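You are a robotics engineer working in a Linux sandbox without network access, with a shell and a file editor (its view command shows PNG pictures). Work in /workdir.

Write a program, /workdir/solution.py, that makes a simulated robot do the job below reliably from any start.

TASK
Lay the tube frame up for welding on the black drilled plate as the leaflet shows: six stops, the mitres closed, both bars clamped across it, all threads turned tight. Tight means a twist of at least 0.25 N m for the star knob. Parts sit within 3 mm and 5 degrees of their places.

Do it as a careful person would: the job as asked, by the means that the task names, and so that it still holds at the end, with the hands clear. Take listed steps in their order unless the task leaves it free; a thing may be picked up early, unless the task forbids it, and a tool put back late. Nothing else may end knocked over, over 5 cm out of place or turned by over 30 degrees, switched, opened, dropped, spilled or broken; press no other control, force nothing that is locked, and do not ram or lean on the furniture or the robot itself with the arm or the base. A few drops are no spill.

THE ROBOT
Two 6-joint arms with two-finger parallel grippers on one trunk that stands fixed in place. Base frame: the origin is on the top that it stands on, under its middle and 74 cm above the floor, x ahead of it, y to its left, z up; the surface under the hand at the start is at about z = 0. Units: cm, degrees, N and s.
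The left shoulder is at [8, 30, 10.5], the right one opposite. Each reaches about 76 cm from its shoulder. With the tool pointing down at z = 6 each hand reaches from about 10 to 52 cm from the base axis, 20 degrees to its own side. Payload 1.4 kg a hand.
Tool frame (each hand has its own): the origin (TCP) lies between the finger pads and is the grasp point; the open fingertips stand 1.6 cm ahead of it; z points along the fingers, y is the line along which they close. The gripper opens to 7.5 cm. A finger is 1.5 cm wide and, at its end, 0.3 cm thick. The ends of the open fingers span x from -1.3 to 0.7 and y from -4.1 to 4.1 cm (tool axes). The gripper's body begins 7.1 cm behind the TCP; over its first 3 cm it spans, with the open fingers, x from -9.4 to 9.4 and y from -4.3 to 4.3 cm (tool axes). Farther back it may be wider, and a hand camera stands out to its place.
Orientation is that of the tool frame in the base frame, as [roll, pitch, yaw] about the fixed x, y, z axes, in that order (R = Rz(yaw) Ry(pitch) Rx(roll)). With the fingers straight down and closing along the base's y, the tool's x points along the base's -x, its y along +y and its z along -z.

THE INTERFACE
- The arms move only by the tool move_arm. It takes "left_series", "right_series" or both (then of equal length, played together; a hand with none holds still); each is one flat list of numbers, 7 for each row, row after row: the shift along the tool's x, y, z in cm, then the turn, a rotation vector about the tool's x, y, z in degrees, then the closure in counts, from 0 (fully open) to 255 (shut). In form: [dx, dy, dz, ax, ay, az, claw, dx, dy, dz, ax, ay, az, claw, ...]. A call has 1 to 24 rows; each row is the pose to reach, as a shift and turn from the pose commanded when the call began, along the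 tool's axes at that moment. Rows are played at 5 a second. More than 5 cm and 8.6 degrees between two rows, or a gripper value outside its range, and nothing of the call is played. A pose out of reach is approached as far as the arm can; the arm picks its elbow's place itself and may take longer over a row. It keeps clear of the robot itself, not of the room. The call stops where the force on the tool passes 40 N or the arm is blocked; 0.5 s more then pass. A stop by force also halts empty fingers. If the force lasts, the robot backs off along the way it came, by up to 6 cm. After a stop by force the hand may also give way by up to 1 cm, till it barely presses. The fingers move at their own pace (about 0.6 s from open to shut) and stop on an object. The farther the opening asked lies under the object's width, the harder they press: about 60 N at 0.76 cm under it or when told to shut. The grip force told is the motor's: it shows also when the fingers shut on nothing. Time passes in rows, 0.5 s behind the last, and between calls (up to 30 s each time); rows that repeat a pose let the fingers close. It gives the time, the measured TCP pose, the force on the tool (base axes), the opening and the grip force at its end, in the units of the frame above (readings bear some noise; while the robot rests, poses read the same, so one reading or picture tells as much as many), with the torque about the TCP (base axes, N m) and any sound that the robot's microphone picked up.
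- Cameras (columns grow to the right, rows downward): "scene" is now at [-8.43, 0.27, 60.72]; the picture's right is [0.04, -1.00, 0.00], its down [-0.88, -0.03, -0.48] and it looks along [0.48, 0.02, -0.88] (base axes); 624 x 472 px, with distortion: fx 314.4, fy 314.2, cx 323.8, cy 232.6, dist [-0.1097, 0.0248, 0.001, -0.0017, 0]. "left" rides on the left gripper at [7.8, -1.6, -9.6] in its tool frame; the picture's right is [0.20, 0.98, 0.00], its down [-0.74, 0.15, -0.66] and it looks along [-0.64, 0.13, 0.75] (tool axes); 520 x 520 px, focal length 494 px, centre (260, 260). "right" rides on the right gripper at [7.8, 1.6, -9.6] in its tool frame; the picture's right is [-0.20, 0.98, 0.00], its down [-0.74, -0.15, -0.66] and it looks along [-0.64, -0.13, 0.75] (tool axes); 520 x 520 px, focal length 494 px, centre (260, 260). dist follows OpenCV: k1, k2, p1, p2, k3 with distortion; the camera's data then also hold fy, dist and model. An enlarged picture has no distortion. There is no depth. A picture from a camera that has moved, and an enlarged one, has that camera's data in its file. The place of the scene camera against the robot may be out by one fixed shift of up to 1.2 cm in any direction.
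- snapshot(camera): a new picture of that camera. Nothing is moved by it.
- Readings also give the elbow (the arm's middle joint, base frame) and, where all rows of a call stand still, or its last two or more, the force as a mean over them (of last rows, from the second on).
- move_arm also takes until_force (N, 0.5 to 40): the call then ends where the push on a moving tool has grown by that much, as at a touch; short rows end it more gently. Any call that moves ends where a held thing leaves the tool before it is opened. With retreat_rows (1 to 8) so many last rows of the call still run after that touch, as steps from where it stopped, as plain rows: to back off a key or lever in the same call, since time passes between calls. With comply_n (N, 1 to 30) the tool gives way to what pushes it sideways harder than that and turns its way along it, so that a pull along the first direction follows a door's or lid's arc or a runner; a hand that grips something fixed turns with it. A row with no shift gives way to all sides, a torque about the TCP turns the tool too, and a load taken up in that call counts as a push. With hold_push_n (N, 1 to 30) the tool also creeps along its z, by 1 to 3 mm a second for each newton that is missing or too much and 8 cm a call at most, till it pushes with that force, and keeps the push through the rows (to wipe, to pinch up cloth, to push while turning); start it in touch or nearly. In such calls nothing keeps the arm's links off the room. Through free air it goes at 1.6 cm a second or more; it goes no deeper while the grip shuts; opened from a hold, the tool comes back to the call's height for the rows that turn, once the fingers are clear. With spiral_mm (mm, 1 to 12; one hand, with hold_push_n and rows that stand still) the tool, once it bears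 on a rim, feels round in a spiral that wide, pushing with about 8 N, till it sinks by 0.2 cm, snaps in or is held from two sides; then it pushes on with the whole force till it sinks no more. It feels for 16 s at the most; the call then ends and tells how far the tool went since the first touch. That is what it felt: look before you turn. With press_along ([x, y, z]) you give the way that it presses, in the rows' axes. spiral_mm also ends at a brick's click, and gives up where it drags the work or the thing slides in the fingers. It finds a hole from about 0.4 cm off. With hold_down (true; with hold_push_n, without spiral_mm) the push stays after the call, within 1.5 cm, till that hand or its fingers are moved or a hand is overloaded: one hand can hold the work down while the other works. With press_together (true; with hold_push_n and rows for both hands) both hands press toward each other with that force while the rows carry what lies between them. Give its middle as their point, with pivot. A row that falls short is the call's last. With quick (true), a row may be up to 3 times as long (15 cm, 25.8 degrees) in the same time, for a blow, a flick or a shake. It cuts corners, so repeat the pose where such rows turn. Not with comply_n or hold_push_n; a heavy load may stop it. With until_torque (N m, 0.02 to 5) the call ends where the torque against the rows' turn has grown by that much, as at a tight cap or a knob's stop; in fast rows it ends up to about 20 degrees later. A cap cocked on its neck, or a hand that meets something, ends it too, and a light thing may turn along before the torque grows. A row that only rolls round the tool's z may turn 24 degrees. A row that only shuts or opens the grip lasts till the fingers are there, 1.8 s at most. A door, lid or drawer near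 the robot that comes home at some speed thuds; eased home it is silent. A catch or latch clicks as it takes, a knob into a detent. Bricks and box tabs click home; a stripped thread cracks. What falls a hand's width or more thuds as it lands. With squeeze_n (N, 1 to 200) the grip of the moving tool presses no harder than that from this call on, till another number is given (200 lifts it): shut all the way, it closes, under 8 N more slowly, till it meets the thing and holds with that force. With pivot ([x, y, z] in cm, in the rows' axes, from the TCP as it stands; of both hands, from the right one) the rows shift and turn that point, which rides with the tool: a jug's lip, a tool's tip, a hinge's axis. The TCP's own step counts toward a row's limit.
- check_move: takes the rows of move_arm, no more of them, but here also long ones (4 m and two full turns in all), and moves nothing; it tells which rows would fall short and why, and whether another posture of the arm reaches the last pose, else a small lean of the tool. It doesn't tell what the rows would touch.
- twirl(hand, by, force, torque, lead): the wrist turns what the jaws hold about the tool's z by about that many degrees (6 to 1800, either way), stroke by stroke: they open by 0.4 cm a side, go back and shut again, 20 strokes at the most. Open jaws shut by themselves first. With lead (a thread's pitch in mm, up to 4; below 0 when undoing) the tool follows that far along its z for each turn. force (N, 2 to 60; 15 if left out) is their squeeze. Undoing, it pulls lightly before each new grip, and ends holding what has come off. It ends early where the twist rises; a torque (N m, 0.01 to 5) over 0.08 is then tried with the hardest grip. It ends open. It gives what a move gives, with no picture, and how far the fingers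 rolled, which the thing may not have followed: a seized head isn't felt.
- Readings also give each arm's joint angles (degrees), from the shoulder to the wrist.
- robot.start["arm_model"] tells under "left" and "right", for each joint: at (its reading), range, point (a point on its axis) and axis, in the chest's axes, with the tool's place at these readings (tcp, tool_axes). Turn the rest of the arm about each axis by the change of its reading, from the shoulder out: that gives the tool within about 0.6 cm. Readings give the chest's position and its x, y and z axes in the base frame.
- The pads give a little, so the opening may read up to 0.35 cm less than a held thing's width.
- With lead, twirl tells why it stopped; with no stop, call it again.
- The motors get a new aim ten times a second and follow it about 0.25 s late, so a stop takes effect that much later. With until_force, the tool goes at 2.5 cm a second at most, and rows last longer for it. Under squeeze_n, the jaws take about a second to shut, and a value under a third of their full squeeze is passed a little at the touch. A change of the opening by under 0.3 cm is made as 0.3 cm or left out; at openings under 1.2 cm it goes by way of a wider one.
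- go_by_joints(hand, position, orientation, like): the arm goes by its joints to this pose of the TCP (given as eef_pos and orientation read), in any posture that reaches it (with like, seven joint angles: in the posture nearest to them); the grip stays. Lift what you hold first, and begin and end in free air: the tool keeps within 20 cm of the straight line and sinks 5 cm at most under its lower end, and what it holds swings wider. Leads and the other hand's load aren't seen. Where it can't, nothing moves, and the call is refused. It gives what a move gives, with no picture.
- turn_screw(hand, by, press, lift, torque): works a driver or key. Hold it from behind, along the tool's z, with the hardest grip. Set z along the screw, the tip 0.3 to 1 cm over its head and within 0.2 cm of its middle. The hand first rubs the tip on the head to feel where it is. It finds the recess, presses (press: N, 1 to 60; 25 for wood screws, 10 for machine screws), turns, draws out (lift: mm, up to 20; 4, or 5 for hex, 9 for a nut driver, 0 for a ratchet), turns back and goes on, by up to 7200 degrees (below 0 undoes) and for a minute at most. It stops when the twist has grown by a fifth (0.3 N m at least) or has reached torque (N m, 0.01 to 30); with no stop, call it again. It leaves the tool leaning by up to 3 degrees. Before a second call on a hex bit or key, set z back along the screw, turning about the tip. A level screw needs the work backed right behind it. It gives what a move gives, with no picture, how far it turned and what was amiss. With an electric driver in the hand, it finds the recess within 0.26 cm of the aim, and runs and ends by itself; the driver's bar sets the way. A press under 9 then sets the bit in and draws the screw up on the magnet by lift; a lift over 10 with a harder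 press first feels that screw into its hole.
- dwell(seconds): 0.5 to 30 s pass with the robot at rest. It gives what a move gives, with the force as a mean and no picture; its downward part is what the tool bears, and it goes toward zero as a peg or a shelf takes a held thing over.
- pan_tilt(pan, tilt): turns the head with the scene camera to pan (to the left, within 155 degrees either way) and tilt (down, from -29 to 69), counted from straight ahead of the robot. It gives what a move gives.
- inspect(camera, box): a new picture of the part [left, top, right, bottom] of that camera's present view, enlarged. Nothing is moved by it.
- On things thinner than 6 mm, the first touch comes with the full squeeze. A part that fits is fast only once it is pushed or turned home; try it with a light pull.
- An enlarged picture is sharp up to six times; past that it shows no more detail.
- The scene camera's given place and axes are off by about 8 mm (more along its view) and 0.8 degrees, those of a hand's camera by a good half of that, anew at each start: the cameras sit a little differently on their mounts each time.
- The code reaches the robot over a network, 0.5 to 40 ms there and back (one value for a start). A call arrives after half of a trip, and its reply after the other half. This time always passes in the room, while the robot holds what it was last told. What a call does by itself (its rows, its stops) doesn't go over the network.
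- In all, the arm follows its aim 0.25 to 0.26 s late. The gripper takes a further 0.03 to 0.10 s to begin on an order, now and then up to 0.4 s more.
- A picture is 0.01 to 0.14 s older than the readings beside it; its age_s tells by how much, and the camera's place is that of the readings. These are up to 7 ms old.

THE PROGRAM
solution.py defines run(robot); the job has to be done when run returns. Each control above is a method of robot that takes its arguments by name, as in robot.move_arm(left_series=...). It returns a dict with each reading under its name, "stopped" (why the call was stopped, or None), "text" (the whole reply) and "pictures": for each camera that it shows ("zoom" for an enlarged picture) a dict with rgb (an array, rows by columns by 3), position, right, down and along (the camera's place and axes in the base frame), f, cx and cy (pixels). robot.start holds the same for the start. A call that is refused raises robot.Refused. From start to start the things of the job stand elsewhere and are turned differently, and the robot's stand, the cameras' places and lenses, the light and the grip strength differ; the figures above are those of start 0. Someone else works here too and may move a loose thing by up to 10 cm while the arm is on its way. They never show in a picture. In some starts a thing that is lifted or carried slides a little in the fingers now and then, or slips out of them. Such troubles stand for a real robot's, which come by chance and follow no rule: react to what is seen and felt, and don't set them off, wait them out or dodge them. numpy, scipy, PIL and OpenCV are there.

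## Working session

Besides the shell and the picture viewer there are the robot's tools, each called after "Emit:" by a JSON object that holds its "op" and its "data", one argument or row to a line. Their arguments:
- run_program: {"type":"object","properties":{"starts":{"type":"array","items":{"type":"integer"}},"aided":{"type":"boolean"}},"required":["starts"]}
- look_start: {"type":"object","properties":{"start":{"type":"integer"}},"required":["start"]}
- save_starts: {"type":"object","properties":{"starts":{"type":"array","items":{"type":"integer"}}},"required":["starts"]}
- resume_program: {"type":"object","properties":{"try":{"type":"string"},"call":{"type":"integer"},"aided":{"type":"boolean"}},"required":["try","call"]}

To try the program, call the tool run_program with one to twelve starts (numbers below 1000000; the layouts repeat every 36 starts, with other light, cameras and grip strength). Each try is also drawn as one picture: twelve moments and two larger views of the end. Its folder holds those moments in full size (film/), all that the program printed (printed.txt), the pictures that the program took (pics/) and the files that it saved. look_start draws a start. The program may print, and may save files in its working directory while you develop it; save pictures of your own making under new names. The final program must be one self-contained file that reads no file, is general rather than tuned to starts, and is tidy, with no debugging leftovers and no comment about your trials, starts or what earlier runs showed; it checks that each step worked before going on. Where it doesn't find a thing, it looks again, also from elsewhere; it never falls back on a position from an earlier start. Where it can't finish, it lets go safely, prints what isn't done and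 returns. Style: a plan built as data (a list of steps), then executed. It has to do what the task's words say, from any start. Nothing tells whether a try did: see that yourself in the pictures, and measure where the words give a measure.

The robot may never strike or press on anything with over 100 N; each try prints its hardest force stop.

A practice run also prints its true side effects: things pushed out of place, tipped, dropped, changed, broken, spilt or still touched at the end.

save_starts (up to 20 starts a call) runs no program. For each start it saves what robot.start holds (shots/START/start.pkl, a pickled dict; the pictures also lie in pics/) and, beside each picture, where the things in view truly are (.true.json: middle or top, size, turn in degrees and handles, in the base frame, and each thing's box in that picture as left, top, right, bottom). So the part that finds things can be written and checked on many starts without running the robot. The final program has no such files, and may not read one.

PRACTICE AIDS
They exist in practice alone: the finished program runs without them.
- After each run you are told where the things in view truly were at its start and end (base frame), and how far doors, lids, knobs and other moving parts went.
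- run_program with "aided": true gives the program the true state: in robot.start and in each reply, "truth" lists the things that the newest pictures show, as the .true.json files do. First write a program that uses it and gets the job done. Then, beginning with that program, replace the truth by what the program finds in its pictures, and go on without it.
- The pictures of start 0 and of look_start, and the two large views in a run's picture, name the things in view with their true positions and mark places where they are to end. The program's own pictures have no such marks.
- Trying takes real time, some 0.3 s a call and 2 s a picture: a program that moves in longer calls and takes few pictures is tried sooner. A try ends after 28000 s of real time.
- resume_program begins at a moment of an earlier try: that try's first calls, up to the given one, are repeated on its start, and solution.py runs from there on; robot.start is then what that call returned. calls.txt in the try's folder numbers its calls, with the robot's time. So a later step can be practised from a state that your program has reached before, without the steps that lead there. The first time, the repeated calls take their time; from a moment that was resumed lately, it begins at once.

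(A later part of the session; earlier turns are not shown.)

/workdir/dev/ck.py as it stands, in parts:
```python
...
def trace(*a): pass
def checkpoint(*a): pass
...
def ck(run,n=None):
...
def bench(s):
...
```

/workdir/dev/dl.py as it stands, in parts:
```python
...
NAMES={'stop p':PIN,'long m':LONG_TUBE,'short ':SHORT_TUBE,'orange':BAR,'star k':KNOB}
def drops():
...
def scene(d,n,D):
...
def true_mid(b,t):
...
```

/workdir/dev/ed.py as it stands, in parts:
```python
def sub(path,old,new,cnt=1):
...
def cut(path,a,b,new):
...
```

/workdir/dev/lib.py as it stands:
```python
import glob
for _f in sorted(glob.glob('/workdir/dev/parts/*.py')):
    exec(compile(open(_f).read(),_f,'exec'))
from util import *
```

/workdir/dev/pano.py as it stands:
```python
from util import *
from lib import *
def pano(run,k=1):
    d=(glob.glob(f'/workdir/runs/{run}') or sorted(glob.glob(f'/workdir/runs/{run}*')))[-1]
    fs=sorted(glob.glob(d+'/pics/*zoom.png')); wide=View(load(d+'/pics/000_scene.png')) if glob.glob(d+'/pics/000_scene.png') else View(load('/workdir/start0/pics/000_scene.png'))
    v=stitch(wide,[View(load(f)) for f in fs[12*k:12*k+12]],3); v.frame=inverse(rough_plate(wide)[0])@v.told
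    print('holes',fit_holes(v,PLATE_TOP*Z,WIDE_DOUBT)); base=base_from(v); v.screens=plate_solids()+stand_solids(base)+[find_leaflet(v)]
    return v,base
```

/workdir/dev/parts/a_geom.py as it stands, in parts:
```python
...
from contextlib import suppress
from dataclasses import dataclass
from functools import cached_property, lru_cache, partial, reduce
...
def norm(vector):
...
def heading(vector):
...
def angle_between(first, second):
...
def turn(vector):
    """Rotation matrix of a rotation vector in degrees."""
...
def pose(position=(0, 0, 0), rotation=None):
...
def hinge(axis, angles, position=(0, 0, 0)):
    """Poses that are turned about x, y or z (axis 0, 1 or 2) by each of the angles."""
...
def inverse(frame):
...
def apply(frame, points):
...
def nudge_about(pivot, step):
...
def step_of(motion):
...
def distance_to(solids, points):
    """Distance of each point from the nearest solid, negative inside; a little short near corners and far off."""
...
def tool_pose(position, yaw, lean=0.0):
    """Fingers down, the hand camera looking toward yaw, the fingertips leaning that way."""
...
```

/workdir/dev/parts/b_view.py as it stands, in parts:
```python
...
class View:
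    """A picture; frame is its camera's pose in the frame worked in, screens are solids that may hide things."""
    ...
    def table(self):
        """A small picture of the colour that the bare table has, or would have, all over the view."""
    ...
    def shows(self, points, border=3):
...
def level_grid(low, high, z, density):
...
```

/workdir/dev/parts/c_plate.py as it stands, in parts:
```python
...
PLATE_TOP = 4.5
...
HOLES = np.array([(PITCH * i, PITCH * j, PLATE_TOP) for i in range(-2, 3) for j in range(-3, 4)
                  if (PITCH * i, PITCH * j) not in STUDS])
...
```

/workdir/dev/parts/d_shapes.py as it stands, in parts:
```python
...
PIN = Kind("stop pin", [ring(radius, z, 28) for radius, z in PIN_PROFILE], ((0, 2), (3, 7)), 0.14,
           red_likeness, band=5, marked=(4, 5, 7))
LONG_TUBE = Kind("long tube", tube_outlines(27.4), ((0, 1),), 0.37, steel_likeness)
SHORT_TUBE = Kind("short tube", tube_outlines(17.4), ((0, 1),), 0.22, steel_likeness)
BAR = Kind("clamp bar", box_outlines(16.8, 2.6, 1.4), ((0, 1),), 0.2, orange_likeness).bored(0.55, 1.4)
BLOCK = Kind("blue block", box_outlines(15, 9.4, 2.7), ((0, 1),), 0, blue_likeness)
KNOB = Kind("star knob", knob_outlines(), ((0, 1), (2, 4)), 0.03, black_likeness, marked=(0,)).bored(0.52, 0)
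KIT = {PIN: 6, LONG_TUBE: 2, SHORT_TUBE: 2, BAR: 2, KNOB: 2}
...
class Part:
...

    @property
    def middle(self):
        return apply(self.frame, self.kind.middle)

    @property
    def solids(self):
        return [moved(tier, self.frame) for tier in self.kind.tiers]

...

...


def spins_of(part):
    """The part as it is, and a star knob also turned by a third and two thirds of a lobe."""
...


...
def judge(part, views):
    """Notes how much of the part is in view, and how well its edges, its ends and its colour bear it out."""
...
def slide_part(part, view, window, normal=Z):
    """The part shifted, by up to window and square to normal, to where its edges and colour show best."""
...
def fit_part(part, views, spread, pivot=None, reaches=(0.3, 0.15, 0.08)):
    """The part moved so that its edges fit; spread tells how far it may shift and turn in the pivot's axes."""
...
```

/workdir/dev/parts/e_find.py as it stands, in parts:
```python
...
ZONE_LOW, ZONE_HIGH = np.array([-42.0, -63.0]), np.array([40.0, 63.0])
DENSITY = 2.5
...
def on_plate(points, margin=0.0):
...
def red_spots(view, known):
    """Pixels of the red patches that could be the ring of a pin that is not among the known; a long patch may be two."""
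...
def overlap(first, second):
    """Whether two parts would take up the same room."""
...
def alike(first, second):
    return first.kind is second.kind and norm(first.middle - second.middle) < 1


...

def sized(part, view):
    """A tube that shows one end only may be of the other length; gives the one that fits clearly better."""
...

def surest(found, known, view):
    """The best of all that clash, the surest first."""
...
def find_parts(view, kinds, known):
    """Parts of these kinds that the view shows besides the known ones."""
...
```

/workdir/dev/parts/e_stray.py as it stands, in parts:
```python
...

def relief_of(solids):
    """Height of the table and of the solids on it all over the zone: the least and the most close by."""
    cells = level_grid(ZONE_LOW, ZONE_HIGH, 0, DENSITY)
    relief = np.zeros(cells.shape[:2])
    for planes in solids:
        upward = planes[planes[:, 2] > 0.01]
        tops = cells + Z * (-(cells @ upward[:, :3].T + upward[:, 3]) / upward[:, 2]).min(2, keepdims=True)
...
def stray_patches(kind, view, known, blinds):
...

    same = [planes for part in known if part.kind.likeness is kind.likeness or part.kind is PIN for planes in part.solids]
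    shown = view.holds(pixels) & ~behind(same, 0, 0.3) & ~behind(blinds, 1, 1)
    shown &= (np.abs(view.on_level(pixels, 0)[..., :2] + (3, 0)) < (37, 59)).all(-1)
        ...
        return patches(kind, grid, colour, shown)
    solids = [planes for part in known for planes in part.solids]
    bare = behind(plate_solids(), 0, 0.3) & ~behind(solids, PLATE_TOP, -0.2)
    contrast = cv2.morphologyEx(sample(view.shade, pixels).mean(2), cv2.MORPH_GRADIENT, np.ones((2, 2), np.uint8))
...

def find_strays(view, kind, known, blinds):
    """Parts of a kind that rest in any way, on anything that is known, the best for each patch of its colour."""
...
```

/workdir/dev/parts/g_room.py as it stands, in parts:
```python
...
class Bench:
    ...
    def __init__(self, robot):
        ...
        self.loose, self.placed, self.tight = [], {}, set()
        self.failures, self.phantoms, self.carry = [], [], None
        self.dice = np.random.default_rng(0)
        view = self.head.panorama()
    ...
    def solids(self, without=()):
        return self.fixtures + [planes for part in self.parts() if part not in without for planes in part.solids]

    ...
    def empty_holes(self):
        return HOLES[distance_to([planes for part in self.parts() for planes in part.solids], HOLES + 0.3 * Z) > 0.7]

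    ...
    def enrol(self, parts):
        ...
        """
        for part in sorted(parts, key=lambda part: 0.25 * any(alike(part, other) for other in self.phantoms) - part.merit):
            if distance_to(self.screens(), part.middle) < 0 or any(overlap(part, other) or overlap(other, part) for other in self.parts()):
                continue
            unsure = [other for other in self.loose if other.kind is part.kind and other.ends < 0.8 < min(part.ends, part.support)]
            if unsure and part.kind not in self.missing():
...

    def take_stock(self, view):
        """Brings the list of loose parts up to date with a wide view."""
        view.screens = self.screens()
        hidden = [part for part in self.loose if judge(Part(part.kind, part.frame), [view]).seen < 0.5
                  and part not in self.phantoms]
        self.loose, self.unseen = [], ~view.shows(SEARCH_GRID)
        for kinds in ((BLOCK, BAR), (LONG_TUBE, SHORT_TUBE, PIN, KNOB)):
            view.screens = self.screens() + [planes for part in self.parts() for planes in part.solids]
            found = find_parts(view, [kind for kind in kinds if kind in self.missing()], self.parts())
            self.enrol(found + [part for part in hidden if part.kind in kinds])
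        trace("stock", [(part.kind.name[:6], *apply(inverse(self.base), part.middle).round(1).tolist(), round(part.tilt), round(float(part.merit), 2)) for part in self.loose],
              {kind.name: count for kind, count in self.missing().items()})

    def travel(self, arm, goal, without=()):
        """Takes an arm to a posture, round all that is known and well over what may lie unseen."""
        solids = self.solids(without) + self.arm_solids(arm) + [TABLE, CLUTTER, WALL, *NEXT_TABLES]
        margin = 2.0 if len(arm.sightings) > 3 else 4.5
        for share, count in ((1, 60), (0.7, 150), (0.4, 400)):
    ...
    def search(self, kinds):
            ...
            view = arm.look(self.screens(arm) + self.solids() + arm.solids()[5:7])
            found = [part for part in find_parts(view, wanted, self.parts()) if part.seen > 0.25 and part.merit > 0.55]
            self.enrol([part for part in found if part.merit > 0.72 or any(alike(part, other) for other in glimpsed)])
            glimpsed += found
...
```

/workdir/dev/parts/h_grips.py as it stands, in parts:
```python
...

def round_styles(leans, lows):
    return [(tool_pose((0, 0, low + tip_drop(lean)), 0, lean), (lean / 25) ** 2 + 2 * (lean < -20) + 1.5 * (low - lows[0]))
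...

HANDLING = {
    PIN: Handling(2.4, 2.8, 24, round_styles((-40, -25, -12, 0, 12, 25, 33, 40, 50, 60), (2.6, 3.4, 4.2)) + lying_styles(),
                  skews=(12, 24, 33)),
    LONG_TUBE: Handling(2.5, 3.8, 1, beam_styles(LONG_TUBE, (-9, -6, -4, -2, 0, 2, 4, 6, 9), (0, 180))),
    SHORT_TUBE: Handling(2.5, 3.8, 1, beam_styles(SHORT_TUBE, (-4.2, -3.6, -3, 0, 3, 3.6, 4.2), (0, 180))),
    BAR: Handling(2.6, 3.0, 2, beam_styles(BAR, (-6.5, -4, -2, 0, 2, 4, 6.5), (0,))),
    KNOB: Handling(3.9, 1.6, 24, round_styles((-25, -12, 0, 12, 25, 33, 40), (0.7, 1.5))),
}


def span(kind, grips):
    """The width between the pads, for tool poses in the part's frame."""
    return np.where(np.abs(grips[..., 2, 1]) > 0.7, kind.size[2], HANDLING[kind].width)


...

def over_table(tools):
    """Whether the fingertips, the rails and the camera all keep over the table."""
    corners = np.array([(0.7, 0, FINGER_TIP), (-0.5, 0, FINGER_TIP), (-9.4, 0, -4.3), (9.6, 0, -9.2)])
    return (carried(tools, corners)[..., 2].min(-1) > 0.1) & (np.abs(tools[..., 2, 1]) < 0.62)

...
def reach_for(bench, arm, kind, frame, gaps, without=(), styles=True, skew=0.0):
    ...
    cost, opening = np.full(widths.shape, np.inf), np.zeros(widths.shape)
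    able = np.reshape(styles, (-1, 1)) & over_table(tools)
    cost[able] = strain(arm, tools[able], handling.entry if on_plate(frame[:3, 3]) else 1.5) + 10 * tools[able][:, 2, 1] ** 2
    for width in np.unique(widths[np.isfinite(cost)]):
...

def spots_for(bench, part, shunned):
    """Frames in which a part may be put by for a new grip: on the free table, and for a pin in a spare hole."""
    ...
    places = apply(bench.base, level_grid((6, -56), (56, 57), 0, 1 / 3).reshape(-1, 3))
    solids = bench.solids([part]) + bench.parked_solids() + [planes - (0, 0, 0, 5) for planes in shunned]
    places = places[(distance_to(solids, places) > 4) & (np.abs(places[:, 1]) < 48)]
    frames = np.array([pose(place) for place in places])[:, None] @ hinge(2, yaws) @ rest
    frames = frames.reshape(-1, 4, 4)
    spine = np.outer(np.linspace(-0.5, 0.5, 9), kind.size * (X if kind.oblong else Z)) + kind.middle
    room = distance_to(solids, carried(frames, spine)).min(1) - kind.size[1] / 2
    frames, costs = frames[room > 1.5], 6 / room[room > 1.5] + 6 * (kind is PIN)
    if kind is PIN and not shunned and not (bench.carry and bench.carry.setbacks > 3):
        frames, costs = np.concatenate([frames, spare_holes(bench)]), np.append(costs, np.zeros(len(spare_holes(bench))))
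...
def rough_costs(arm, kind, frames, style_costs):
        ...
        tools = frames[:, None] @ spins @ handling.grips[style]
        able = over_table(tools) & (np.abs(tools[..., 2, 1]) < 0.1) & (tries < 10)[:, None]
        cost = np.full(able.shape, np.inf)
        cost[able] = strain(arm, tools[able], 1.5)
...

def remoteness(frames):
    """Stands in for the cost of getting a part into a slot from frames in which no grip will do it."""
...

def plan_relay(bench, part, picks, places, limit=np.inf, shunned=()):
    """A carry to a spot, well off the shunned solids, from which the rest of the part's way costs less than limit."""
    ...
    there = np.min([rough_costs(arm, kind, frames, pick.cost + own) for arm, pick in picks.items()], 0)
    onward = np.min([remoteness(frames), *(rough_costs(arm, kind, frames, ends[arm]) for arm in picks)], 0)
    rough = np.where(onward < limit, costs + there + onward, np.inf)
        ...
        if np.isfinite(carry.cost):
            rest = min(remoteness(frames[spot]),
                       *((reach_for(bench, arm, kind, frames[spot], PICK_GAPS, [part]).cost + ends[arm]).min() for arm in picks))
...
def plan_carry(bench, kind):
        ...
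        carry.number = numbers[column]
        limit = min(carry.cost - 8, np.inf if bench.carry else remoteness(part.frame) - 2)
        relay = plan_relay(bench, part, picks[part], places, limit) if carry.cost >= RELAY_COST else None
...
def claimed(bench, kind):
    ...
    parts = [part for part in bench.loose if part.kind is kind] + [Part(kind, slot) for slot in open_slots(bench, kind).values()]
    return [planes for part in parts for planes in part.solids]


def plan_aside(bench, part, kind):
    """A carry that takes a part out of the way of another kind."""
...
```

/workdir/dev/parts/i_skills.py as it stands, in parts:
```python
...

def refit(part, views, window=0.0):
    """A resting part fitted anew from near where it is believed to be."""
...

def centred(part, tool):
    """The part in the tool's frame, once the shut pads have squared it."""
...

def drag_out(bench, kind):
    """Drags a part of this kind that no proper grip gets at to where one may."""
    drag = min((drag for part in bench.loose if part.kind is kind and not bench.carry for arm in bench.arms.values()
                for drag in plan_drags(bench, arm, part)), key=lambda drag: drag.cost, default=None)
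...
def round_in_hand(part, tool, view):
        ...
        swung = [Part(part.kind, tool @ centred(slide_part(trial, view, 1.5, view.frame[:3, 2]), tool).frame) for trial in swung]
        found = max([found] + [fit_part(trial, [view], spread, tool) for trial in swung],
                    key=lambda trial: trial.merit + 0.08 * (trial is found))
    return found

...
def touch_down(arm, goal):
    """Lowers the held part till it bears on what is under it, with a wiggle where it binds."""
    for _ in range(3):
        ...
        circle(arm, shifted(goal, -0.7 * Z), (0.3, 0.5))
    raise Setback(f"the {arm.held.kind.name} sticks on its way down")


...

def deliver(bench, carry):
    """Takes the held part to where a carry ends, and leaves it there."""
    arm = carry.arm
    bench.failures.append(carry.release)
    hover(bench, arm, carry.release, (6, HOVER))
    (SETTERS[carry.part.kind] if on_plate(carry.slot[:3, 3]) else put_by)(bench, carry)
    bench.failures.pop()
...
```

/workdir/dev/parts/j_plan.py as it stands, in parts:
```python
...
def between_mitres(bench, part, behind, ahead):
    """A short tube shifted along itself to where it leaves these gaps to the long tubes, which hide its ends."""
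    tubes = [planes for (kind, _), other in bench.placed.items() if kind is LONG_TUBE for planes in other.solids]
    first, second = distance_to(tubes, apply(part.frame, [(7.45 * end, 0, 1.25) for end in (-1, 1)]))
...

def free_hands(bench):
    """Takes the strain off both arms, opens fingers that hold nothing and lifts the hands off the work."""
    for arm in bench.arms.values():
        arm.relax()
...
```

```bash
cd /workdir/dev; python3 - <<'EOF'
from ed import *
# ---- strays
cut('parts/e_stray.py','def find_strays(',None,'''def strays_at(view, kind, point, yaw, relief):
    """The best fitting parts of a kind, resting in any way, that are seen at a point; a beam is seen with that heading."""
    eye = view.frame[:3, 3]
    rotations = beam_rotations(kind, point - eye, yaw) if kind.oblong else np.array(
        [turn(Z * toward) @ turn(Y * tilt) for tilt, count in TILTS[kind] for toward in np.arange(count) * 360 / count])
    trials = [judge(slide_part(trial, view, 1.6), [view])
              for part in rests(kind, rotations, anchor_of(kind), point, eye, relief) for trial in spins_of(face_up(part))]
    for reaches, count in (((0.45, 0.3), 12), ((0.3, 0.15, 0.08), 4)):
        trials = sorted(trials, key=lambda trial: -trial.merit)[:count]
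        trials = [slide_part(trial, view, 2.4) if kind.oblong else trial for trial in trials]
        trials = [fit_part(trial, [view], (0.5, 0.5, 0.1, 4, 4, 8), pose(trial.middle), reaches) for trial in trials]
    return trials


def find_strays(view, kind, known, blinds):
    """Parts of a kind that rest in any way on anything known; with so many ways to choose from, they count for less."""
    relief = relief_of(known)
    if kind is PIN:
        spots = [(view.on_level(pixel, PLATE_TOP), 0) for pixel in red_spots(view, known)]
    else:
        spots = stray_patches(kind, view, known, blinds)[:8]
    found = [part for point, yaw in spots for part in strays_at(view, kind, point, yaw, relief)]
    return [replace(part, support=part.support - 0.07) for part in found if part.seen > 0.3 and part.merit > (0.6 if kind.oblong else 0.72)]
''')
sub('parts/e_stray.py','''def relief_of(solids):
    """Height of the table and of the solids on it all over the zone: the least and the most close by."""
    cells = level_grid(ZONE_LOW, ZONE_HIGH, 0, DENSITY)
    relief = np.zeros(cells.shape[:2])
    for planes in solids:
''','''def anchor_of(kind):
    """The point of a part about which its telling colour shows."""
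    return 4.5 * Z if kind is PIN else kind.middle


def relief_of(parts):
    """Height of the table, the plate and these parts all over the zone: the least and the most close by."""
    cells = level_grid(ZONE_LOW, ZONE_HIGH, 0, DENSITY)
    relief = np.zeros(cells.shape[:2])
    for planes in plate_solids() + solids_of(parts):
''')
sub('parts/e_stray.py','''    same = [planes for part in known if part.kind.likeness is kind.likeness or part.kind is PIN for planes in part.solids]
''','''    same = solids_of(part for part in known if part.kind.likeness is kind.likeness or part.kind is PIN)
''')
sub('parts/e_stray.py','''    solids = [planes for part in known for planes in part.solids]
''','''    solids = solids_of(known)
''')
sub('parts/a_geom.py','from dataclasses import dataclass','from dataclasses import dataclass, replace')
sub('parts/d_shapes.py','''def spins_of(part):''','''def solids_of(parts):
    return [planes for part in parts for planes in part.solids]


def spins_of(part):''')
sub('parts/d_shapes.py','''    @property
    def merit(self):''','''    @property
    def askew(self):
        return 3 < self.tilt % 90 < 87

    @property
    def merit(self):''')
sub('parts/e_find.py','''    return first.kind is second.kind and norm(first.middle - second.middle) < 1
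''','''    return first.kind is second.kind and norm(first.middle - second.middle) < 1 and abs(first.tilt - second.tilt) < 25
''')
sub('parts/e_find.py','''def sized(part, view):''','''def refit(part, view, window=0.0):
    """A resting part fitted anew from near where it is believed to be."""
    trial = slide_part(part, view, window) if window else part
    rise, tip = (0.15, 4.0) if part.askew else (0.08, 0.2)
    spin = 0.1 if part.kind is PIN and part.tilt < 60 else 3 if part.kind.oblong else 10
    return fit_part(trial, [view], (0.4, 0.4, rise, tip, tip, spin), pose(trial.middle))


def sized(part, view):''')
cut('parts/i_skills.py','def refit(','def centred(','''def lies_otherwise(bench, part, view):
    """The best fit, resting in any way, of a part that a view does not bear out well; none where nothing fits."""
    point = apply(part.frame, anchor_of(part.kind))
    relief = relief_of(other for other in bench.parts() if other is not part)
    rivals = strays_at(view, part.kind, point, heading(part.frame[:3, 0]), relief)
    return max((rival for rival in rivals if rival.seen > 0.15), key=lambda rival: rival.support + 0.2 * rival.colour, default=None)


def refind(bench, arm, part):
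    """Looks at a loose part from the hand and gives the motion by which its place has been put right."""
    view = arm.look(bench.solids([part]))
    trials = [refit(trial, view, window) for trial in spins_of(part) for window in (0.0, 0.7, 1.5)]
    found = max(trials, key=lambda trial: trial.support + 0.15 * (trial.colour + trial.ends) - 0.05 * norm(trial.middle - part.middle))
    trace("refind", found, view, found.frame[:3, 3] - part.frame[:3, 3])
    if found.seen < 0.15:
        return np.eye(4)
    other = sized(found, view)
    if other.kind is not part.kind and part in bench.loose:
        bench.loose.remove(part)
        bench.enrol([other])
        raise Barred(f"what was taken for a {part.kind.name} is a {other.kind.name}")
    other = bench.disturbed and part in bench.loose and found.support < 0.8 and lies_otherwise(bench, found, view)
    if other:
        trace("otherwise", other, view, other.tilt, other.middle - part.middle)
    if other and other.support > max(found.support + 0.1, 0.7) and other.colour > 0.5:
        part.frame = other.frame
        raise Barred(f"a {part.kind.name} lies otherwise than it seemed")
    if found.support + 0.2 * found.colour < 0.68 or norm(found.middle - part.middle) > 1.5:
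        bench.phantoms.append(part)
        raise Setback(f"a {part.kind.name} is not where it was")
    change, part.frame = motion(part.kind, part.frame, found.frame), found.frame
    return change


''')
# ---- bench
sub('parts/g_room.py','''        self.failures, self.phantoms, self.carry = [], [], None
''','''        self.failures, self.phantoms, self.carry, self.disturbed = [], [], None, False
''')
sub('parts/g_room.py','''self.fixtures + [planes for part in self.parts() if part not in without for planes in part.solids]''','''self.fixtures + solids_of(part for part in self.parts() if part not in without)''')
sub('parts/g_room.py','''distance_to([planes for part in self.parts() for planes in part.solids], HOLES''','''distance_to(solids_of(self.parts()), HOLES''')
sub('parts/g_room.py','''        for part in sorted(parts, key=lambda part: 0.25 * any(alike(part, other) for other in self.phantoms) - part.merit):
            if distance_to(self.screens(), part.middle) < 0 or any(overlap(part, other) or overlap(other, part) for other in self.parts()):
                continue
''','''        worth = {part: part.merit - 0.25 * sum(alike(part, other) for other in self.phantoms) for part in parts}
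        for part in sorted(parts, key=worth.get, reverse=True):
            if worth[part] < 0.25 or distance_to(self.screens(), part.middle) < 0 or any(
                    overlap(part, other) or overlap(other, part) for other in self.parts()):
                continue
''')
cut('parts/g_room.py','    def take_stock(','        trace("stock"','''    def take_stock(self, view):
        """Brings the list of loose parts up to date with a wide view; once things are disturbed, they may lie anyhow."""
        view.screens = self.screens()
        before = {part: refit(part, view, 0.7) for part in self.loose if part not in self.phantoms}
        hidden = [part for part, again in before.items() if again.seen < 0.5]
        kept = hidden + [again for again in before.values() if again.seen >= 0.5 and again.merit > 0.6]
        self.loose, self.unseen = [], ~view.shows(SEARCH_GRID)
        for kinds in ((BLOCK, BAR), (LONG_TUBE, SHORT_TUBE, PIN, KNOB)):
            view.screens = self.screens() + solids_of(self.parts())
            found = find_parts(view, [kind for kind in kinds if kind in self.missing()], self.parts())
            self.enrol(found + [part for part in kept if part.kind in kinds])
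        for kind in list(KIT) * self.disturbed:
            doubtful = [part for part in self.loose if part.kind is kind and part.merit < 0.8 and part not in hidden]
            self.loose = [part for part in self.loose if part not in doubtful]
            view.screens = self.screens() + solids_of(self.parts())
            self.enrol(surest(doubtful + self.strays(view, [kind]), [], view))
''')
sub('parts/g_room.py','''    def take_stock(self, view):''','''    def strays(self, view, kinds):
        """Missing parts of these kinds that may have fallen."""
        blinds = self.screens()[len(plate_solids()):]
        return [part for kind in kinds if self.disturbed and kind in KIT and kind in self.missing()
                for part in find_strays(view, kind, self.parts(), blinds)]

    def take_stock(self, view):''')
sub('parts/g_room.py','''            found = [part for part in find_parts(view, wanted, self.parts()) if part.seen > 0.25 and part.merit > 0.55]
''','''            found = surest(find_parts(view, wanted, self.parts()) + self.strays(view, wanted), [], view)
            found = [part for part in found if part.seen > 0.25 and part.merit > 0.55]
''')
sub('parts/h_grips.py','''    return [planes for part in parts for planes in part.solids]


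def plan_aside''','''    return solids_of(parts)


def plan_aside''')
sub('parts/j_plan.py','''[planes for (kind, _), other in bench.placed.items() if kind is LONG_TUBE for planes in other.solids]''','''solids_of(other for other in bench.placed.values() if other.kind is LONG_TUBE)''')
sub('parts/j_plan.py','''    free_hands(bench)
    if bench.carry:
        bench.carry.setbacks += 1''','''    bench.disturbed = True
    free_hands(bench)
    if bench.carry:
        bench.carry.setbacks += 1''')
sub('parts/j_plan.py','''            drag_out(bench, kind)
            survey(bench)
''','''            bench.disturbed = True
            drag_out(bench, kind)
            survey(bench)
''')
sub('parts/j_plan.py','''        deliver(bench, carry)
        checkpoint(bench, kind.name)
''','''        deliver(bench, carry)
        if carry.part.kind is not PIN and carry.slot[2, 2] < 0.99:
            bench.disturbed = True
            survey(bench)
        checkpoint(bench, kind.name)
''')
# ---- tumbling
sub('parts/h_grips.py','''def round_styles(leans, lows):''','''def flank_styles(kind, offsets):
    """Grips by the top and the bottom, for a beam that has fallen on its side."""
    flanks = [nudge_about(pose(kind.middle), roll * np.eye(6)[3]) for roll in (-90, 90)]
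    bottom = (kind.size[2] - kind.size[1]) / 2
    return [(flank @ tool_pose((offset, 0, bottom + 1.2 + tip_drop(lean)), yaw, lean), 5 + (lean / 25) ** 2 + (offset / 2.4) ** 2)
            for flank in flanks for offset in offsets for yaw in (0, 180) for lean in (-20, 0, 25)]


def round_styles(leans, lows):''')
sub('parts/h_grips.py','''HANDLING = {''','''def rim_styles():
    """Grips across the head of a star knob that has fallen over, from all round."""
    return [(tool_pose(2.15 * Z, 0, lean) @ pose(-back * Z), 5 + back) for lean in range(-165, 181, 15) for back in (0.4, 1.2)
            if not -30 < lean < 45]


HANDLING = {''')
cut('parts/h_grips.py','    LONG_TUBE: Handling(','}\n\n\ndef span','''    LONG_TUBE: Handling(2.5, 3.8, 1, beam_styles(LONG_TUBE, (-9, -6, -4, -2, 0, 2, 4, 6, 9), (0, 180))
                        + flank_styles(LONG_TUBE, (-6, -3, 0, 3, 6))),
    SHORT_TUBE: Handling(2.5, 3.8, 1, beam_styles(SHORT_TUBE, (-4.2, -3.6, -3, 0, 3, 3.6, 4.2), (0, 180))
                         + flank_styles(SHORT_TUBE, (-4, 0, 4))),
    BAR: Handling(2.6, 3.0, 2, beam_styles(BAR, (-6.5, -4, -2, 0, 2, 4, 6.5), (0,)) + flank_styles(BAR, (-4, 0, 4))),
    KNOB: Handling(3.9, 1.6, 24, round_styles((-25, -12, 0, 12, 25, 33, 40), (0.7, 1.5)) + rim_styles()),
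''')
sub('parts/h_grips.py','''def over_table(tools):
    """Whether the fingertips, the rails and the camera all keep over the table."""''','''def over_table(tools, slant):
    """Whether the fingertips, the rails and the camera keep over the table, and the fingers' line slants by no more."""''')
sub('parts/h_grips.py','''(np.abs(tools[..., 2, 1]) < 0.62)''','''(np.abs(tools[..., 2, 1]) < math.sin(math.radians(slant)))''')
sub('parts/h_grips.py','''    able = np.reshape(styles, (-1, 1)) & over_table(tools)
''','''    able = np.reshape(styles, (-1, 1)) & over_table(tools, 58 if kind.oblong else 38)
''')
sub('parts/h_grips.py','''        able = over_table(tools) & (np.abs(tools[..., 2, 1]) < 0.1) & (tries < 10)[:, None]
''','''        able = over_table(tools, 58 if kind.oblong else 6) & (tries < 10)[:, None]
''')
cut('parts/h_grips.py','def spots_for(','    solids = bench.solids([part]) + bench.parked','''def rests_for(part):
    """How a part is turned when it is put by: upright, or as near as one grip gets it, to fall the rest of the way."""
    kind = part.kind
    if kind.oblong:
        turns = hinge(0, (-35, 35) if part.tilt > 55 else (0,))
    else:
        turns = hinge(1, (90,) if kind is PIN else (65, 80, 92) if part.tilt > 135 else (0, 18) if part.tilt > 45 else (0,))
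    lifts = -carried(turns, kind.edges[:, :3] - kind.middle)[..., 2].min(1) + 0.3 * (kind.oblong and part.tilt > 55)
    return np.array([pose(lift * Z) for lift in lifts]) @ turns @ pose(-kind.middle)


def spots_for(bench, part, shunned):
    """Frames in which a part may be put by for a new grip: on the free table, and for a pin in a spare hole."""
    kind = part.kind
    yaws = np.arange(0, 360 if part.tilt > 45 else 180 if kind is BAR else 1 if kind is KNOB else 360, 20.0)
    places = apply(bench.base, level_grid((6, -56), (56, 57), 0, 1 / 3).reshape(-1, 3))
''')
sub('parts/h_grips.py','''    frames = np.array([pose(place) for place in places])[:, None] @ hinge(2, yaws) @ rest
''','''    frames = np.array([pose(place) for place in places])[:, None, None] @ hinge(2, yaws)[:, None] @ rests_for(part)
''')
sub('parts/h_grips.py','''6 / room[room > 1.5] + 6 * (kind is PIN)
''','''6 / room[room > 1.5] + 6 * (frames[room > 1.5, 2, 2] < 0.99)
''')
cut('parts/h_grips.py','def remoteness(','def plan_relay(','''def remoteness(kind, frames):
    """Stands in for the cost of getting a part into a slot from frames in which no grip will do it."""
    fallen = 30 * (frames[..., 2, 2] < 0.7) * (kind is not PIN) + 30 * (frames[..., 2, 2] < -0.7)
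    return 60 + fallen + np.linalg.norm(frames[..., :2, 3] - (-20, 0), axis=-1) / 2


''')
sub('parts/h_grips.py','remoteness(frames), *(rough','remoteness(kind, frames), *(rough')
sub('parts/h_grips.py','remoteness(frames[spot]),','remoteness(kind, frames[spot]),')
sub('parts/h_grips.py','remoteness(part.frame) - 2','remoteness(kind, part.frame) - 2')
# ---- cocked pin
sub('parts/i_skills.py','''        found = max([found] + [fit_part(trial, [view], spread, tool) for trial in swung],
                    key=lambda trial: trial.merit + 0.08 * (trial is found))
''','''        cocked = [Part(part.kind, nudge_about(tool, cock * np.eye(6)[3]) @ part.frame) for cock in (-14, -7, 7, 14)]
        others = [fit_part(trial, [view], spread, tool) for trial in swung]
        others += [fit_part(trial, [view], np.maximum(spread, (0, 0.12, 0, 2.5, 0, 0)), tool) for trial in cocked]
        found = max([found] + others, key=lambda trial: trial.merit + 0.08 * (trial is found))
''')
sub('parts/i_skills.py','''    """Lowers the held part till it bears on what is under it, with a wiggle where it binds."""''','''    """Lowers the held part till it bears on what is under it, with a wiggle where it binds; a pin drops the last of it."""''')
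sub('parts/i_skills.py','''    raise Setback(f"the {arm.held.kind.name} sticks on its way down")
''','''    if arm.held.kind is not PIN or height_over(arm, goal) > 1.2:
        raise Setback(f"the {arm.held.kind.name} sticks on its way down")
''')
EOF
grep -n "refit(\|over_table(" parts/*.py | cut -c1-140; cat fb.py | head -50; ls /workdir/runs/048_start169/pics | sed -n '1,400p' | awk 'NR%40==0'; grep -n "^34[3-9]" /workdir/runs/048_start169/calls.txt | cut -c1-100
```

```text
parts/e_find.py:121:def refit(part, view, window=0.0):
parts/g_room.py:123:        before = {part: refit(part, view, 0.7) for part in self.loose if part not in self.phantoms}
parts/h_grips.py:134:def over_table(tools, slant):
parts/h_grips.py:191:    able = np.reshape(styles, (-1, 1)) & over_table(tools, 58 if kind.oblong else 38)
parts/h_grips.py:290:        able = over_table(tools, 58 if kind.oblong else 6) & (tries < 10)[:, None]
parts/i_skills.py:43:    trials = [refit(trial, view, window) for trial in spins_of(part) for window in (0.0, 0.7, 1.5)]
import sys,re,ast; sys.path.insert(0,'/workdir/dev')
from ck import *
from pano import pano
import io,contextlib,time
NAME={'stop p':PIN,'long m':LONG_TUBE,'short ':SHORT_TUBE,'orange':BAR,'star k':KNOB}
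def run_of(s): return [r for r in (x.split('/')[-1] for x in sorted(glob.glob(f'/workdir/runs/*_start{s}'))) if 28<=int(r[:3])<=31][-1]
def first_ck(r):
    ns=sorted(int(f.split('_')[-1][:-4]) for f in glob.glob(f'/workdir/runs/{r}/ck_*.pkl')); return ck(r,ns[0])
def truth(r):
    T=[ast.literal_eval(l.split('truth ',1)[1]) for l in open(f'/workdir/runs/{r}/trace.txt') if '] truth ' in l][:2]; out=[]
    for t in T[0]+T[1]:
        if t[0] in NAME and t[1:4] not in [o[1:4] for o in out]: out.append(t)
    for cam in ('scene','left','right'):
        f=f"/workdir/shots/{r.split('start')[1]}/pics/000_{cam}.true.json"
        for x in json.load(open(f))['things'] if glob.glob(f) else []:
            t=(x['name'][:6],*x['centre'],x['yaw'],x.get('tilt'))
            if t[0] in NAME and t[1:4] not in [o[1:4] for o in out]: out.append(t)
    return out
def view_of(r,b):
    v=View.__new__(View); v.__dict__.update(pickle.load(open(f'/workdir/dev/b/v{r.split("start")[1]}.pkl','rb')))
    for k in ('table','colour','grey','shade'): v.__dict__.pop(k,None)
    return v
def report(s,b,T):
    left=list(b.loose); out=f'{s}: n={len(T)} '; errs=[]
    for t in T:
        c=[p for p in left if p.kind is NAME[t[0]] and norm(apply(inverse(b.base),p.middle)-t[1:4])<2]
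        if not c: out+=f' MISS{t}'; continue
        p=c[0]; left.remove(p); errs.append(norm(apply(inverse(b.base),p.middle)-t[1:4]))
        if t[5] or p.tilt>3 or p.merit<0.6: out+=f' [{t[0]} {t[1:3]} tilt {t[5]}/{p.tilt:.0f} m{p.merit:.2f}]'
    for p in left:
        if p.kind is not BLOCK: out+=f' EXTRA({p.kind.name},{apply(inverse(b.base),p.middle).round(1)},{p.merit:.2f})'
    if not any(p.kind is BLOCK for p in b.loose): out+=' NOBLOCK'
    print(out,f'err {max(errs):.2f}',flush=True)
if __name__=='__main__':
    redo=sys.argv[1]=='redo'
    for s in (map(int,sys.argv[2:]) if sys.argv[2:] else range(36)):
        r=run_of(s); b=first_ck(r); b.dice=np.random.default_rng(0)
        b.loose=[]; b.placed={}; b.phantoms=[]; b.failures=[]; b.carry=None; b.tight=set()
        for a in b.arms.values(): a.q=a.parked.copy()
        t0=time.time(); v=view_of(r,b); b.take_stock(v); print(f'{time.time()-t0:.0f}s',end=' ')
        report(s,b,truth(r)); objs={id(v):k for k,v in vars(lib).items() if isinstance(v,(Kind,type)) and getattr(v,'__module__',None)=='lib'}; objs[id(b.robot)]='robot'
        class P(pickle.Pickler):
            def persistent_id(s,o): return objs.get(id(o))
        b.head.wide.__dict__={k:v for k,v in b.head.wide.__dict__.items() if k not in ('colour','grey','shade')}
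        P(open(f'/workdir/dev/b/{s}.pkl','wb')).dump(b)
029_zoom.png
083_right.png
162_right.png
262_right.png
318_zoom.png
348_zoom.png
452_zoom.png
343:343 738.0 s move_arm
344:344 743.8 s move_arm
345:345 747.2 s move_arm
346:346 747.2 s snapshot
347:347 749.9 s move_arm
348:348 749.9 s snapshot
349:349 752.6 s move_arm
```

```bash
cd /workdir/dev; sed -i 's/b.carry=None; b.tight=set()/b.carry=None; b.tight=set(); b.disturbed=False/' fb.py; cat > t2.py <<'EOF'
from ck import *
b=ck('048_start169',343); arm=b.arms['right']; ims=[]
for n in (328,346,348):
    f=glob.glob(f'/workdir/runs/048_start169/pics/{n}_right.png')
    if not f: continue
    v=View(load(f[0])); v.frame=arm.camera; v.screens=arm.solids()[:2]
    p=Part(PIN,arm.tool@arm.held.frame); r=round_in_hand(p,arm.tool,v)
    print(n,r.support,r.merit,step_of(inverse(arm.tool)@r.frame@inverse(arm.held.frame))); ims.append(overlay(r,v,300))
save(tile(ims,3))
EOF
export OMP_NUM_THREADS=1; python3 t2.py; (timeout 560 python3 fb.py redo $(seq 0 17) > /tmp/s0.txt 2>&1 & timeout 560 python3 fb.py redo $(seq 18 35) > /tmp/s1.txt 2>&1; wait); cat /tmp/s0.txt /tmp/s1.txt | cut -c1-200
```

```text
15s 0: n=13  EXTRA(star knob,[ 23.8 -43.    1.5],0.90) err 0.52
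15s 1: n=12  MISS('star k', 51.2, -38.7, 1.5, -165.0, 0) EXTRA(star knob,[ 53.1 -38.1   1.5],0.95) EXTRA(short tube,[43.5 58.3  1.3],0.90) EXTRA(stop pin,[ 30.5 -43.9   2.7],0.83) err 1.84
13s 2: n=13  [stop p (7.0, -7.5) tilt 0/0 m0.53] EXTRA(stop pin,[ 29.2 -43.3   2.7],0.82) err 0.47
13s 3: n=14  [stop p (14.6, -32.6) tilt 90/90 m0.84] [orange (16.8, -47.1) tilt 0/0 m0.46] err 1.52
12s 4: n=13  EXTRA(short tube,[39.4 54.9  1.2],0.85) err 0.79
14s 5: n=14  err 0.81
15s 6: n=13  EXTRA(stop pin,[ 33.8 -46.6   2.7],0.84) err 1.05
13s 7: n=14  err 0.42
14s 8: n=14  err 1.49
14s 9: n=14  [stop p (35.4, -29.5) tilt 24/24 m0.85] err 1.05
14s 10: n=13  EXTRA(short tube,[48.  56.7  1.2],0.81) err 0.60
13s 11: n=13  MISS('stop p', 6.9, -45.4, 2.7, 149.0, 0) EXTRA(stop pin,[ 40.5 -83.2   2.7],0.79) err 0.61
14s 12: n=13  MISS('star k', 49.1, -17.4, 1.5, -90.0, 0) EXTRA(stop pin,[ 16.4 -51.2   2.7],0.85) err 1.10
16s 13: n=13  EXTRA(stop pin,[ 17.9 -58.8   2.7],0.86) err 1.24
13s 14: n=13  [stop p (22.8, -18.7) tilt 27/22 m0.67] EXTRA(stop pin,[ 28.1 -48.    2.7],0.81) err 1.23
14s 15: n=14  err 1.28
20s 16: n=14  err 1.52
13s 17: n=13  [stop p (42.9, -38.1) tilt 90/90 m0.56] MISS('orange', 5.4, -44.5, 0.7, -96.0, 0) [orange (11.8, -60.9) tilt 0/0 m0.53] MISS('star k', 25.6, -38.5, 1.5, -107.0, 0) EXTRA(star knob,[ 44.4
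15s 18: n=11  [stop p (15.8, -15.2) tilt 90/90 m0.67] EXTRA(star knob,[ 26.3 -44.3   1.5],0.98) EXTRA(stop pin,[ 33.7 -53.8   2.7],0.83) EXTRA(short tube,[30.7 48.7  1.2],0.73) err 1.28
12s 19: n=14  MISS('stop p', 63.6, -33.3, 2.7, 97.0, 0) MISS('short ', 37.0, 27.6, 1.3, 2.0, 0) MISS('short ', 46.3, 41.1, 1.3, -172.0, 0) EXTRA(short tube,[47.7 39.4  1.2],0.96) EXTRA(short tube,[38.
14s 20: n=12  [stop p (19.2, -23.5) tilt 22/22 m0.85] MISS('orange', 8.2, -43.3, 0.7, 73.0, 0) EXTRA(stop pin,[ 20.5 -45.4   2.7],0.85) EXTRA(stop pin,[ 27.4 -44.5   2.7],0.83) err 0.67
13s 21: n=13  EXTRA(stop pin,[ 31.3 -68.2   2.7],0.78) err 0.82
13s 22: n=13  MISS('stop p', 5.7, -59.7, 2.7, -60.0, 0) [orange (13.5, -55.0) tilt 0/0 m0.57] EXTRA(star knob,[ 25.7 -81.6   1.5],0.89) err 0.97
17s 23: n=14  err 1.00
13s 24: n=14  [stop p (14.1, -8.6) tilt 90/90 m0.73] err 1.41
13s 25: n=14  err 0.35
18s 26: n=13  EXTRA(short tube,[27.5 49.7  1.2],0.80) err 1.12
12s 27: n=14  err 0.99
14s 28: n=12  [stop p (35.0, -42.7) tilt 90/90 m0.71] EXTRA(clamp bar,[ 19.  -40.1   0.7],0.77) EXTRA(stop pin,[ 54.6 -44.7   2.7],0.84) err 1.40
13s 29: n=14  err 0.81
15s 30: n=14  [stop p (33.8, -8.6) tilt 24/24 m0.86] [stop p (45.2, -18.4) tilt 90/90 m0.84] err 1.66
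15s 31: n=14  [orange (17.3, -35.4) tilt 0/0 m0.40] err 1.17
13s 32: n=14  err 0.52
16s 33: n=14  [stop p (2.1, -16.6) tilt 0/0 m0.52] err 0.61
17s 34: n=14  err 0.99
13s 35: n=14  err 0.62Traceback (most recent call last):
  File "/workdir/dev/t2.py", line 9, in <module>
    save(tile(ims,3))
         ~~~~^^^^^^^
  File "/workdir/dev/util.py", line 13, in tile
    h=max(i.shape[0] for i in ims);w=max(i.shape[1] for i in ims)
ValueError: max() iterable argument is empty
```

View /tmp/m.png

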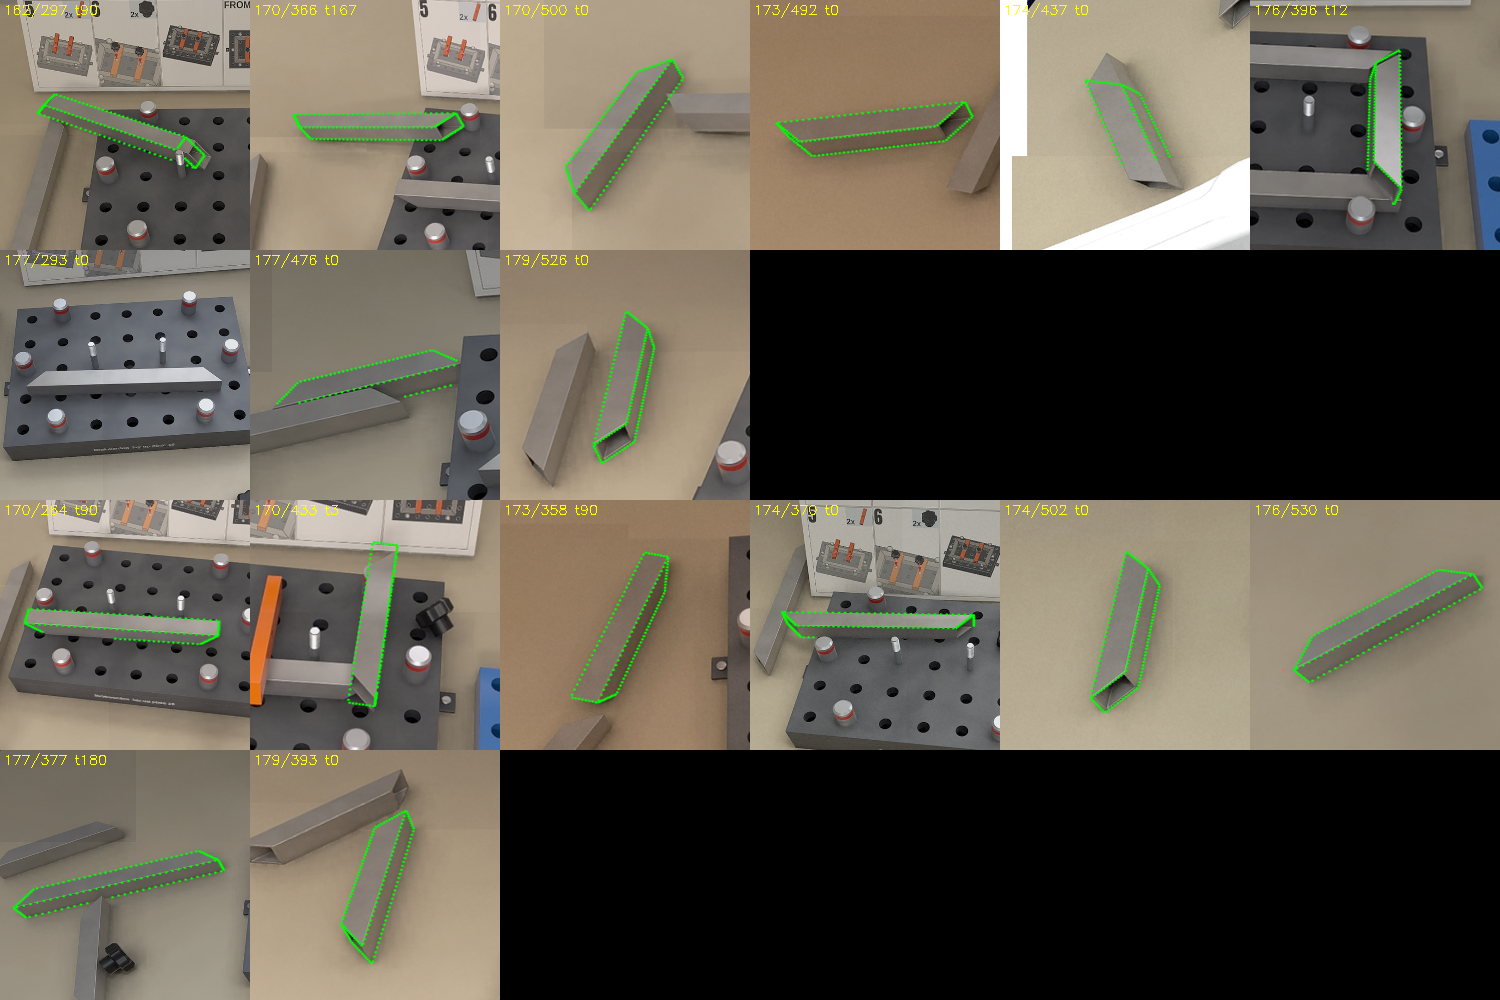

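```bash
cd /workdir/dev; ls /workdir/runs/048_start169/pics | grep png | awk -F_ '$1>=375 && $1<=440' | grep -v zoom | tr '\n' ' '; cat > rp.py <<'EOF'
from dl import *
import time
sel=sys.argv[1]; part=int(sys.argv[2]) if len(sys.argv)>2 else None
for k,(d,n,t,D) in enumerate([x for x in drops() if sel in x[3]['kind'] or f'{x[0][-3:]}/{x[1]}' in sel]):
    if part is not None and k%2!=part: continue
    if not t['tilt'] and t['centre'][2]<2.8: continue
    b,v=scene(d,n,D); kind=NAMES[t['name'][:6]]; m=true_mid(b,t); t0=time.time(); b.disturbed=True
    for a in b.arms.values(): a.q=a.parked.copy()
    b.take_stock(v); t1=time.time()
    T=[(NAMES[x['name'][:6]],true_mid(b,x)) for x in D['truth'] if x['name'][:6] in NAMES]
    false=[f'{p.kind.name[:5]}{p.merit:.2f}' for p in b.loose if p.kind is not BLOCK and not any(k_ is p.kind and norm(c-p.middle)<2.2 for k_,c in T)]
    mine=[p for p in b.loose if p.kind is kind and norm(p.middle-m)<2.2]
    out=f"{d[-3:]}/{n} {kind.name[:5]} t{t['tilt']} {m.round().astype(int)} {t1-t0:.0f}s false{false} miss{[k.name[:5] for k in b.missing()]}"
    if mine:
        p=mine[0]; out+=f' | t{p.tilt:.0f} m{p.merit:.2f}'
        b.fixtures[0:0]=solids_of(o for o in b.loose if o.kind is kind and o is not p); b.loose=[o for o in b.loose if o.kind is not kind or o is p]
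        if kind is KNOB: b.loose=[o for o in b.loose if not(on_plate(o.middle) and o is not p)]
        c=plan_carry(b,kind)
        out+=f' {time.time()-t1:.0f}s '+(f'{c.arm.side} n{c.number} cost {c.cost:.0f} to tilt {angle_between(c.slot[:3,2],Z):.0f} hand {angle_between(c.grasp[:3,2],-Z):.0f}>{angle_between(c.release[:3,2],-Z):.0f}' if c else f'NO CARRY picks {[round(float(r.cost.min())) if np.isfinite(r.cost.min()) else None for r in picks_of(b,p).values()]}')
    print(out,flush=True)
EOF
export OMP_NUM_THREADS=1; (timeout 570 python3 rp.py tube > /tmp/s0.txt 2>&1 & timeout 570 python3 rp.py knob 0 > /tmp/s1.txt 2>&1; wait); echo; cat /tmp/s0.txt /tmp/s1.txt | cut -c1-200
```

```text
389_right.png 391_right.png 393_right.png 395_right.png 404_right.png 406_right.png 426_right.png 428_right.png 
162/297 long  t90 [ 8 13  6] 50s false[] miss[] | t89 m0.57 2s left nNone cost 43 to tilt 35 hand 6>55
170/264 long  t90 [-3  3  6] 27s false[] miss[] | t92 m0.85 2s left nNone cost 44 to tilt 35 hand 27>59
170/366 long  t167 [ 8 24  4] 35s false[] miss[] | t14 m0.77 1s left n1 cost 11 to tilt 0 hand 14>0
170/433 short t3 [  2 -11   9] 51s false[] miss[] | t3 m0.82 16s left nNone cost 73 to tilt 0 hand 23>20
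173/358 short t90 [ 5 28  1] 32s false[] miss[] | t89 m0.76 2s left nNone cost 48 to tilt 35 hand 1>55
174/370 long  t0 [5 9 6] 27s false[] miss[] | t0 m0.92 1s left n0 cost 13 to tilt 0 hand 0>0
176/396 short t12 [ -1 -11   7] 36s false[] miss[] | t10 m0.80 1s right n0 cost 14 to tilt 0 hand 15>20
177/293 long  t0 [-3  1  6] 14s false[] miss[] | t0 m0.92 2s left nNone cost 21 to tilt 0 hand 20>20
177/377 long  t180 [ 6 37  1] 31s false[] miss[] | t0 m0.91 1s left n1 cost 11 to tilt 0 hand 20>20
126/470 star  t0 [ 1 -8  6] 21s false[] miss[] | t3 m0.72 2s right n0 cost 9 to tilt 0 hand 3>0
159/535 star  t180 [-22 -30   2] 22s false[] miss[] | t179 m0.81 1s NO CARRY picks [4, 4]
162/366 star  t68 [10 -1  6] 71s false[] miss['star '] | t59 m0.77 5s left nNone cost 21 to tilt 0 hand 47>12
170/297 star  t60 [  6 -17   6] 49s false[] miss[] | t61 m0.83 3s left nNone cost 30 to tilt 18 hand 9>42
173/392 star  t0 [ 1 -5 11] 47s false['star 0.79'] miss[]
174/306 star  t180 [  5 -10   6] 22s false[] miss[] | t177 m0.86 1s NO CARRY picks [16, 6]
176/429 star  t180 [ 18 -17   2] 48s false[] miss[] | t177 m0.82 1s NO CARRY picks [None, None]
177/328 star  t90 [-7 35  2] 31s false[] miss[] | t91 m0.72 1s NO CARRY picks [5, None]
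178/534 star  t180 [-11  27   2] 32s false[] miss['clamp'] | t178 m0.78 1s NO CARRY picks [3, 3]
179/461 star  t180 [  9 -40   2] 28s false[] miss[] | t179 m0.90 1s NO CARRY picks [None, 4]
```

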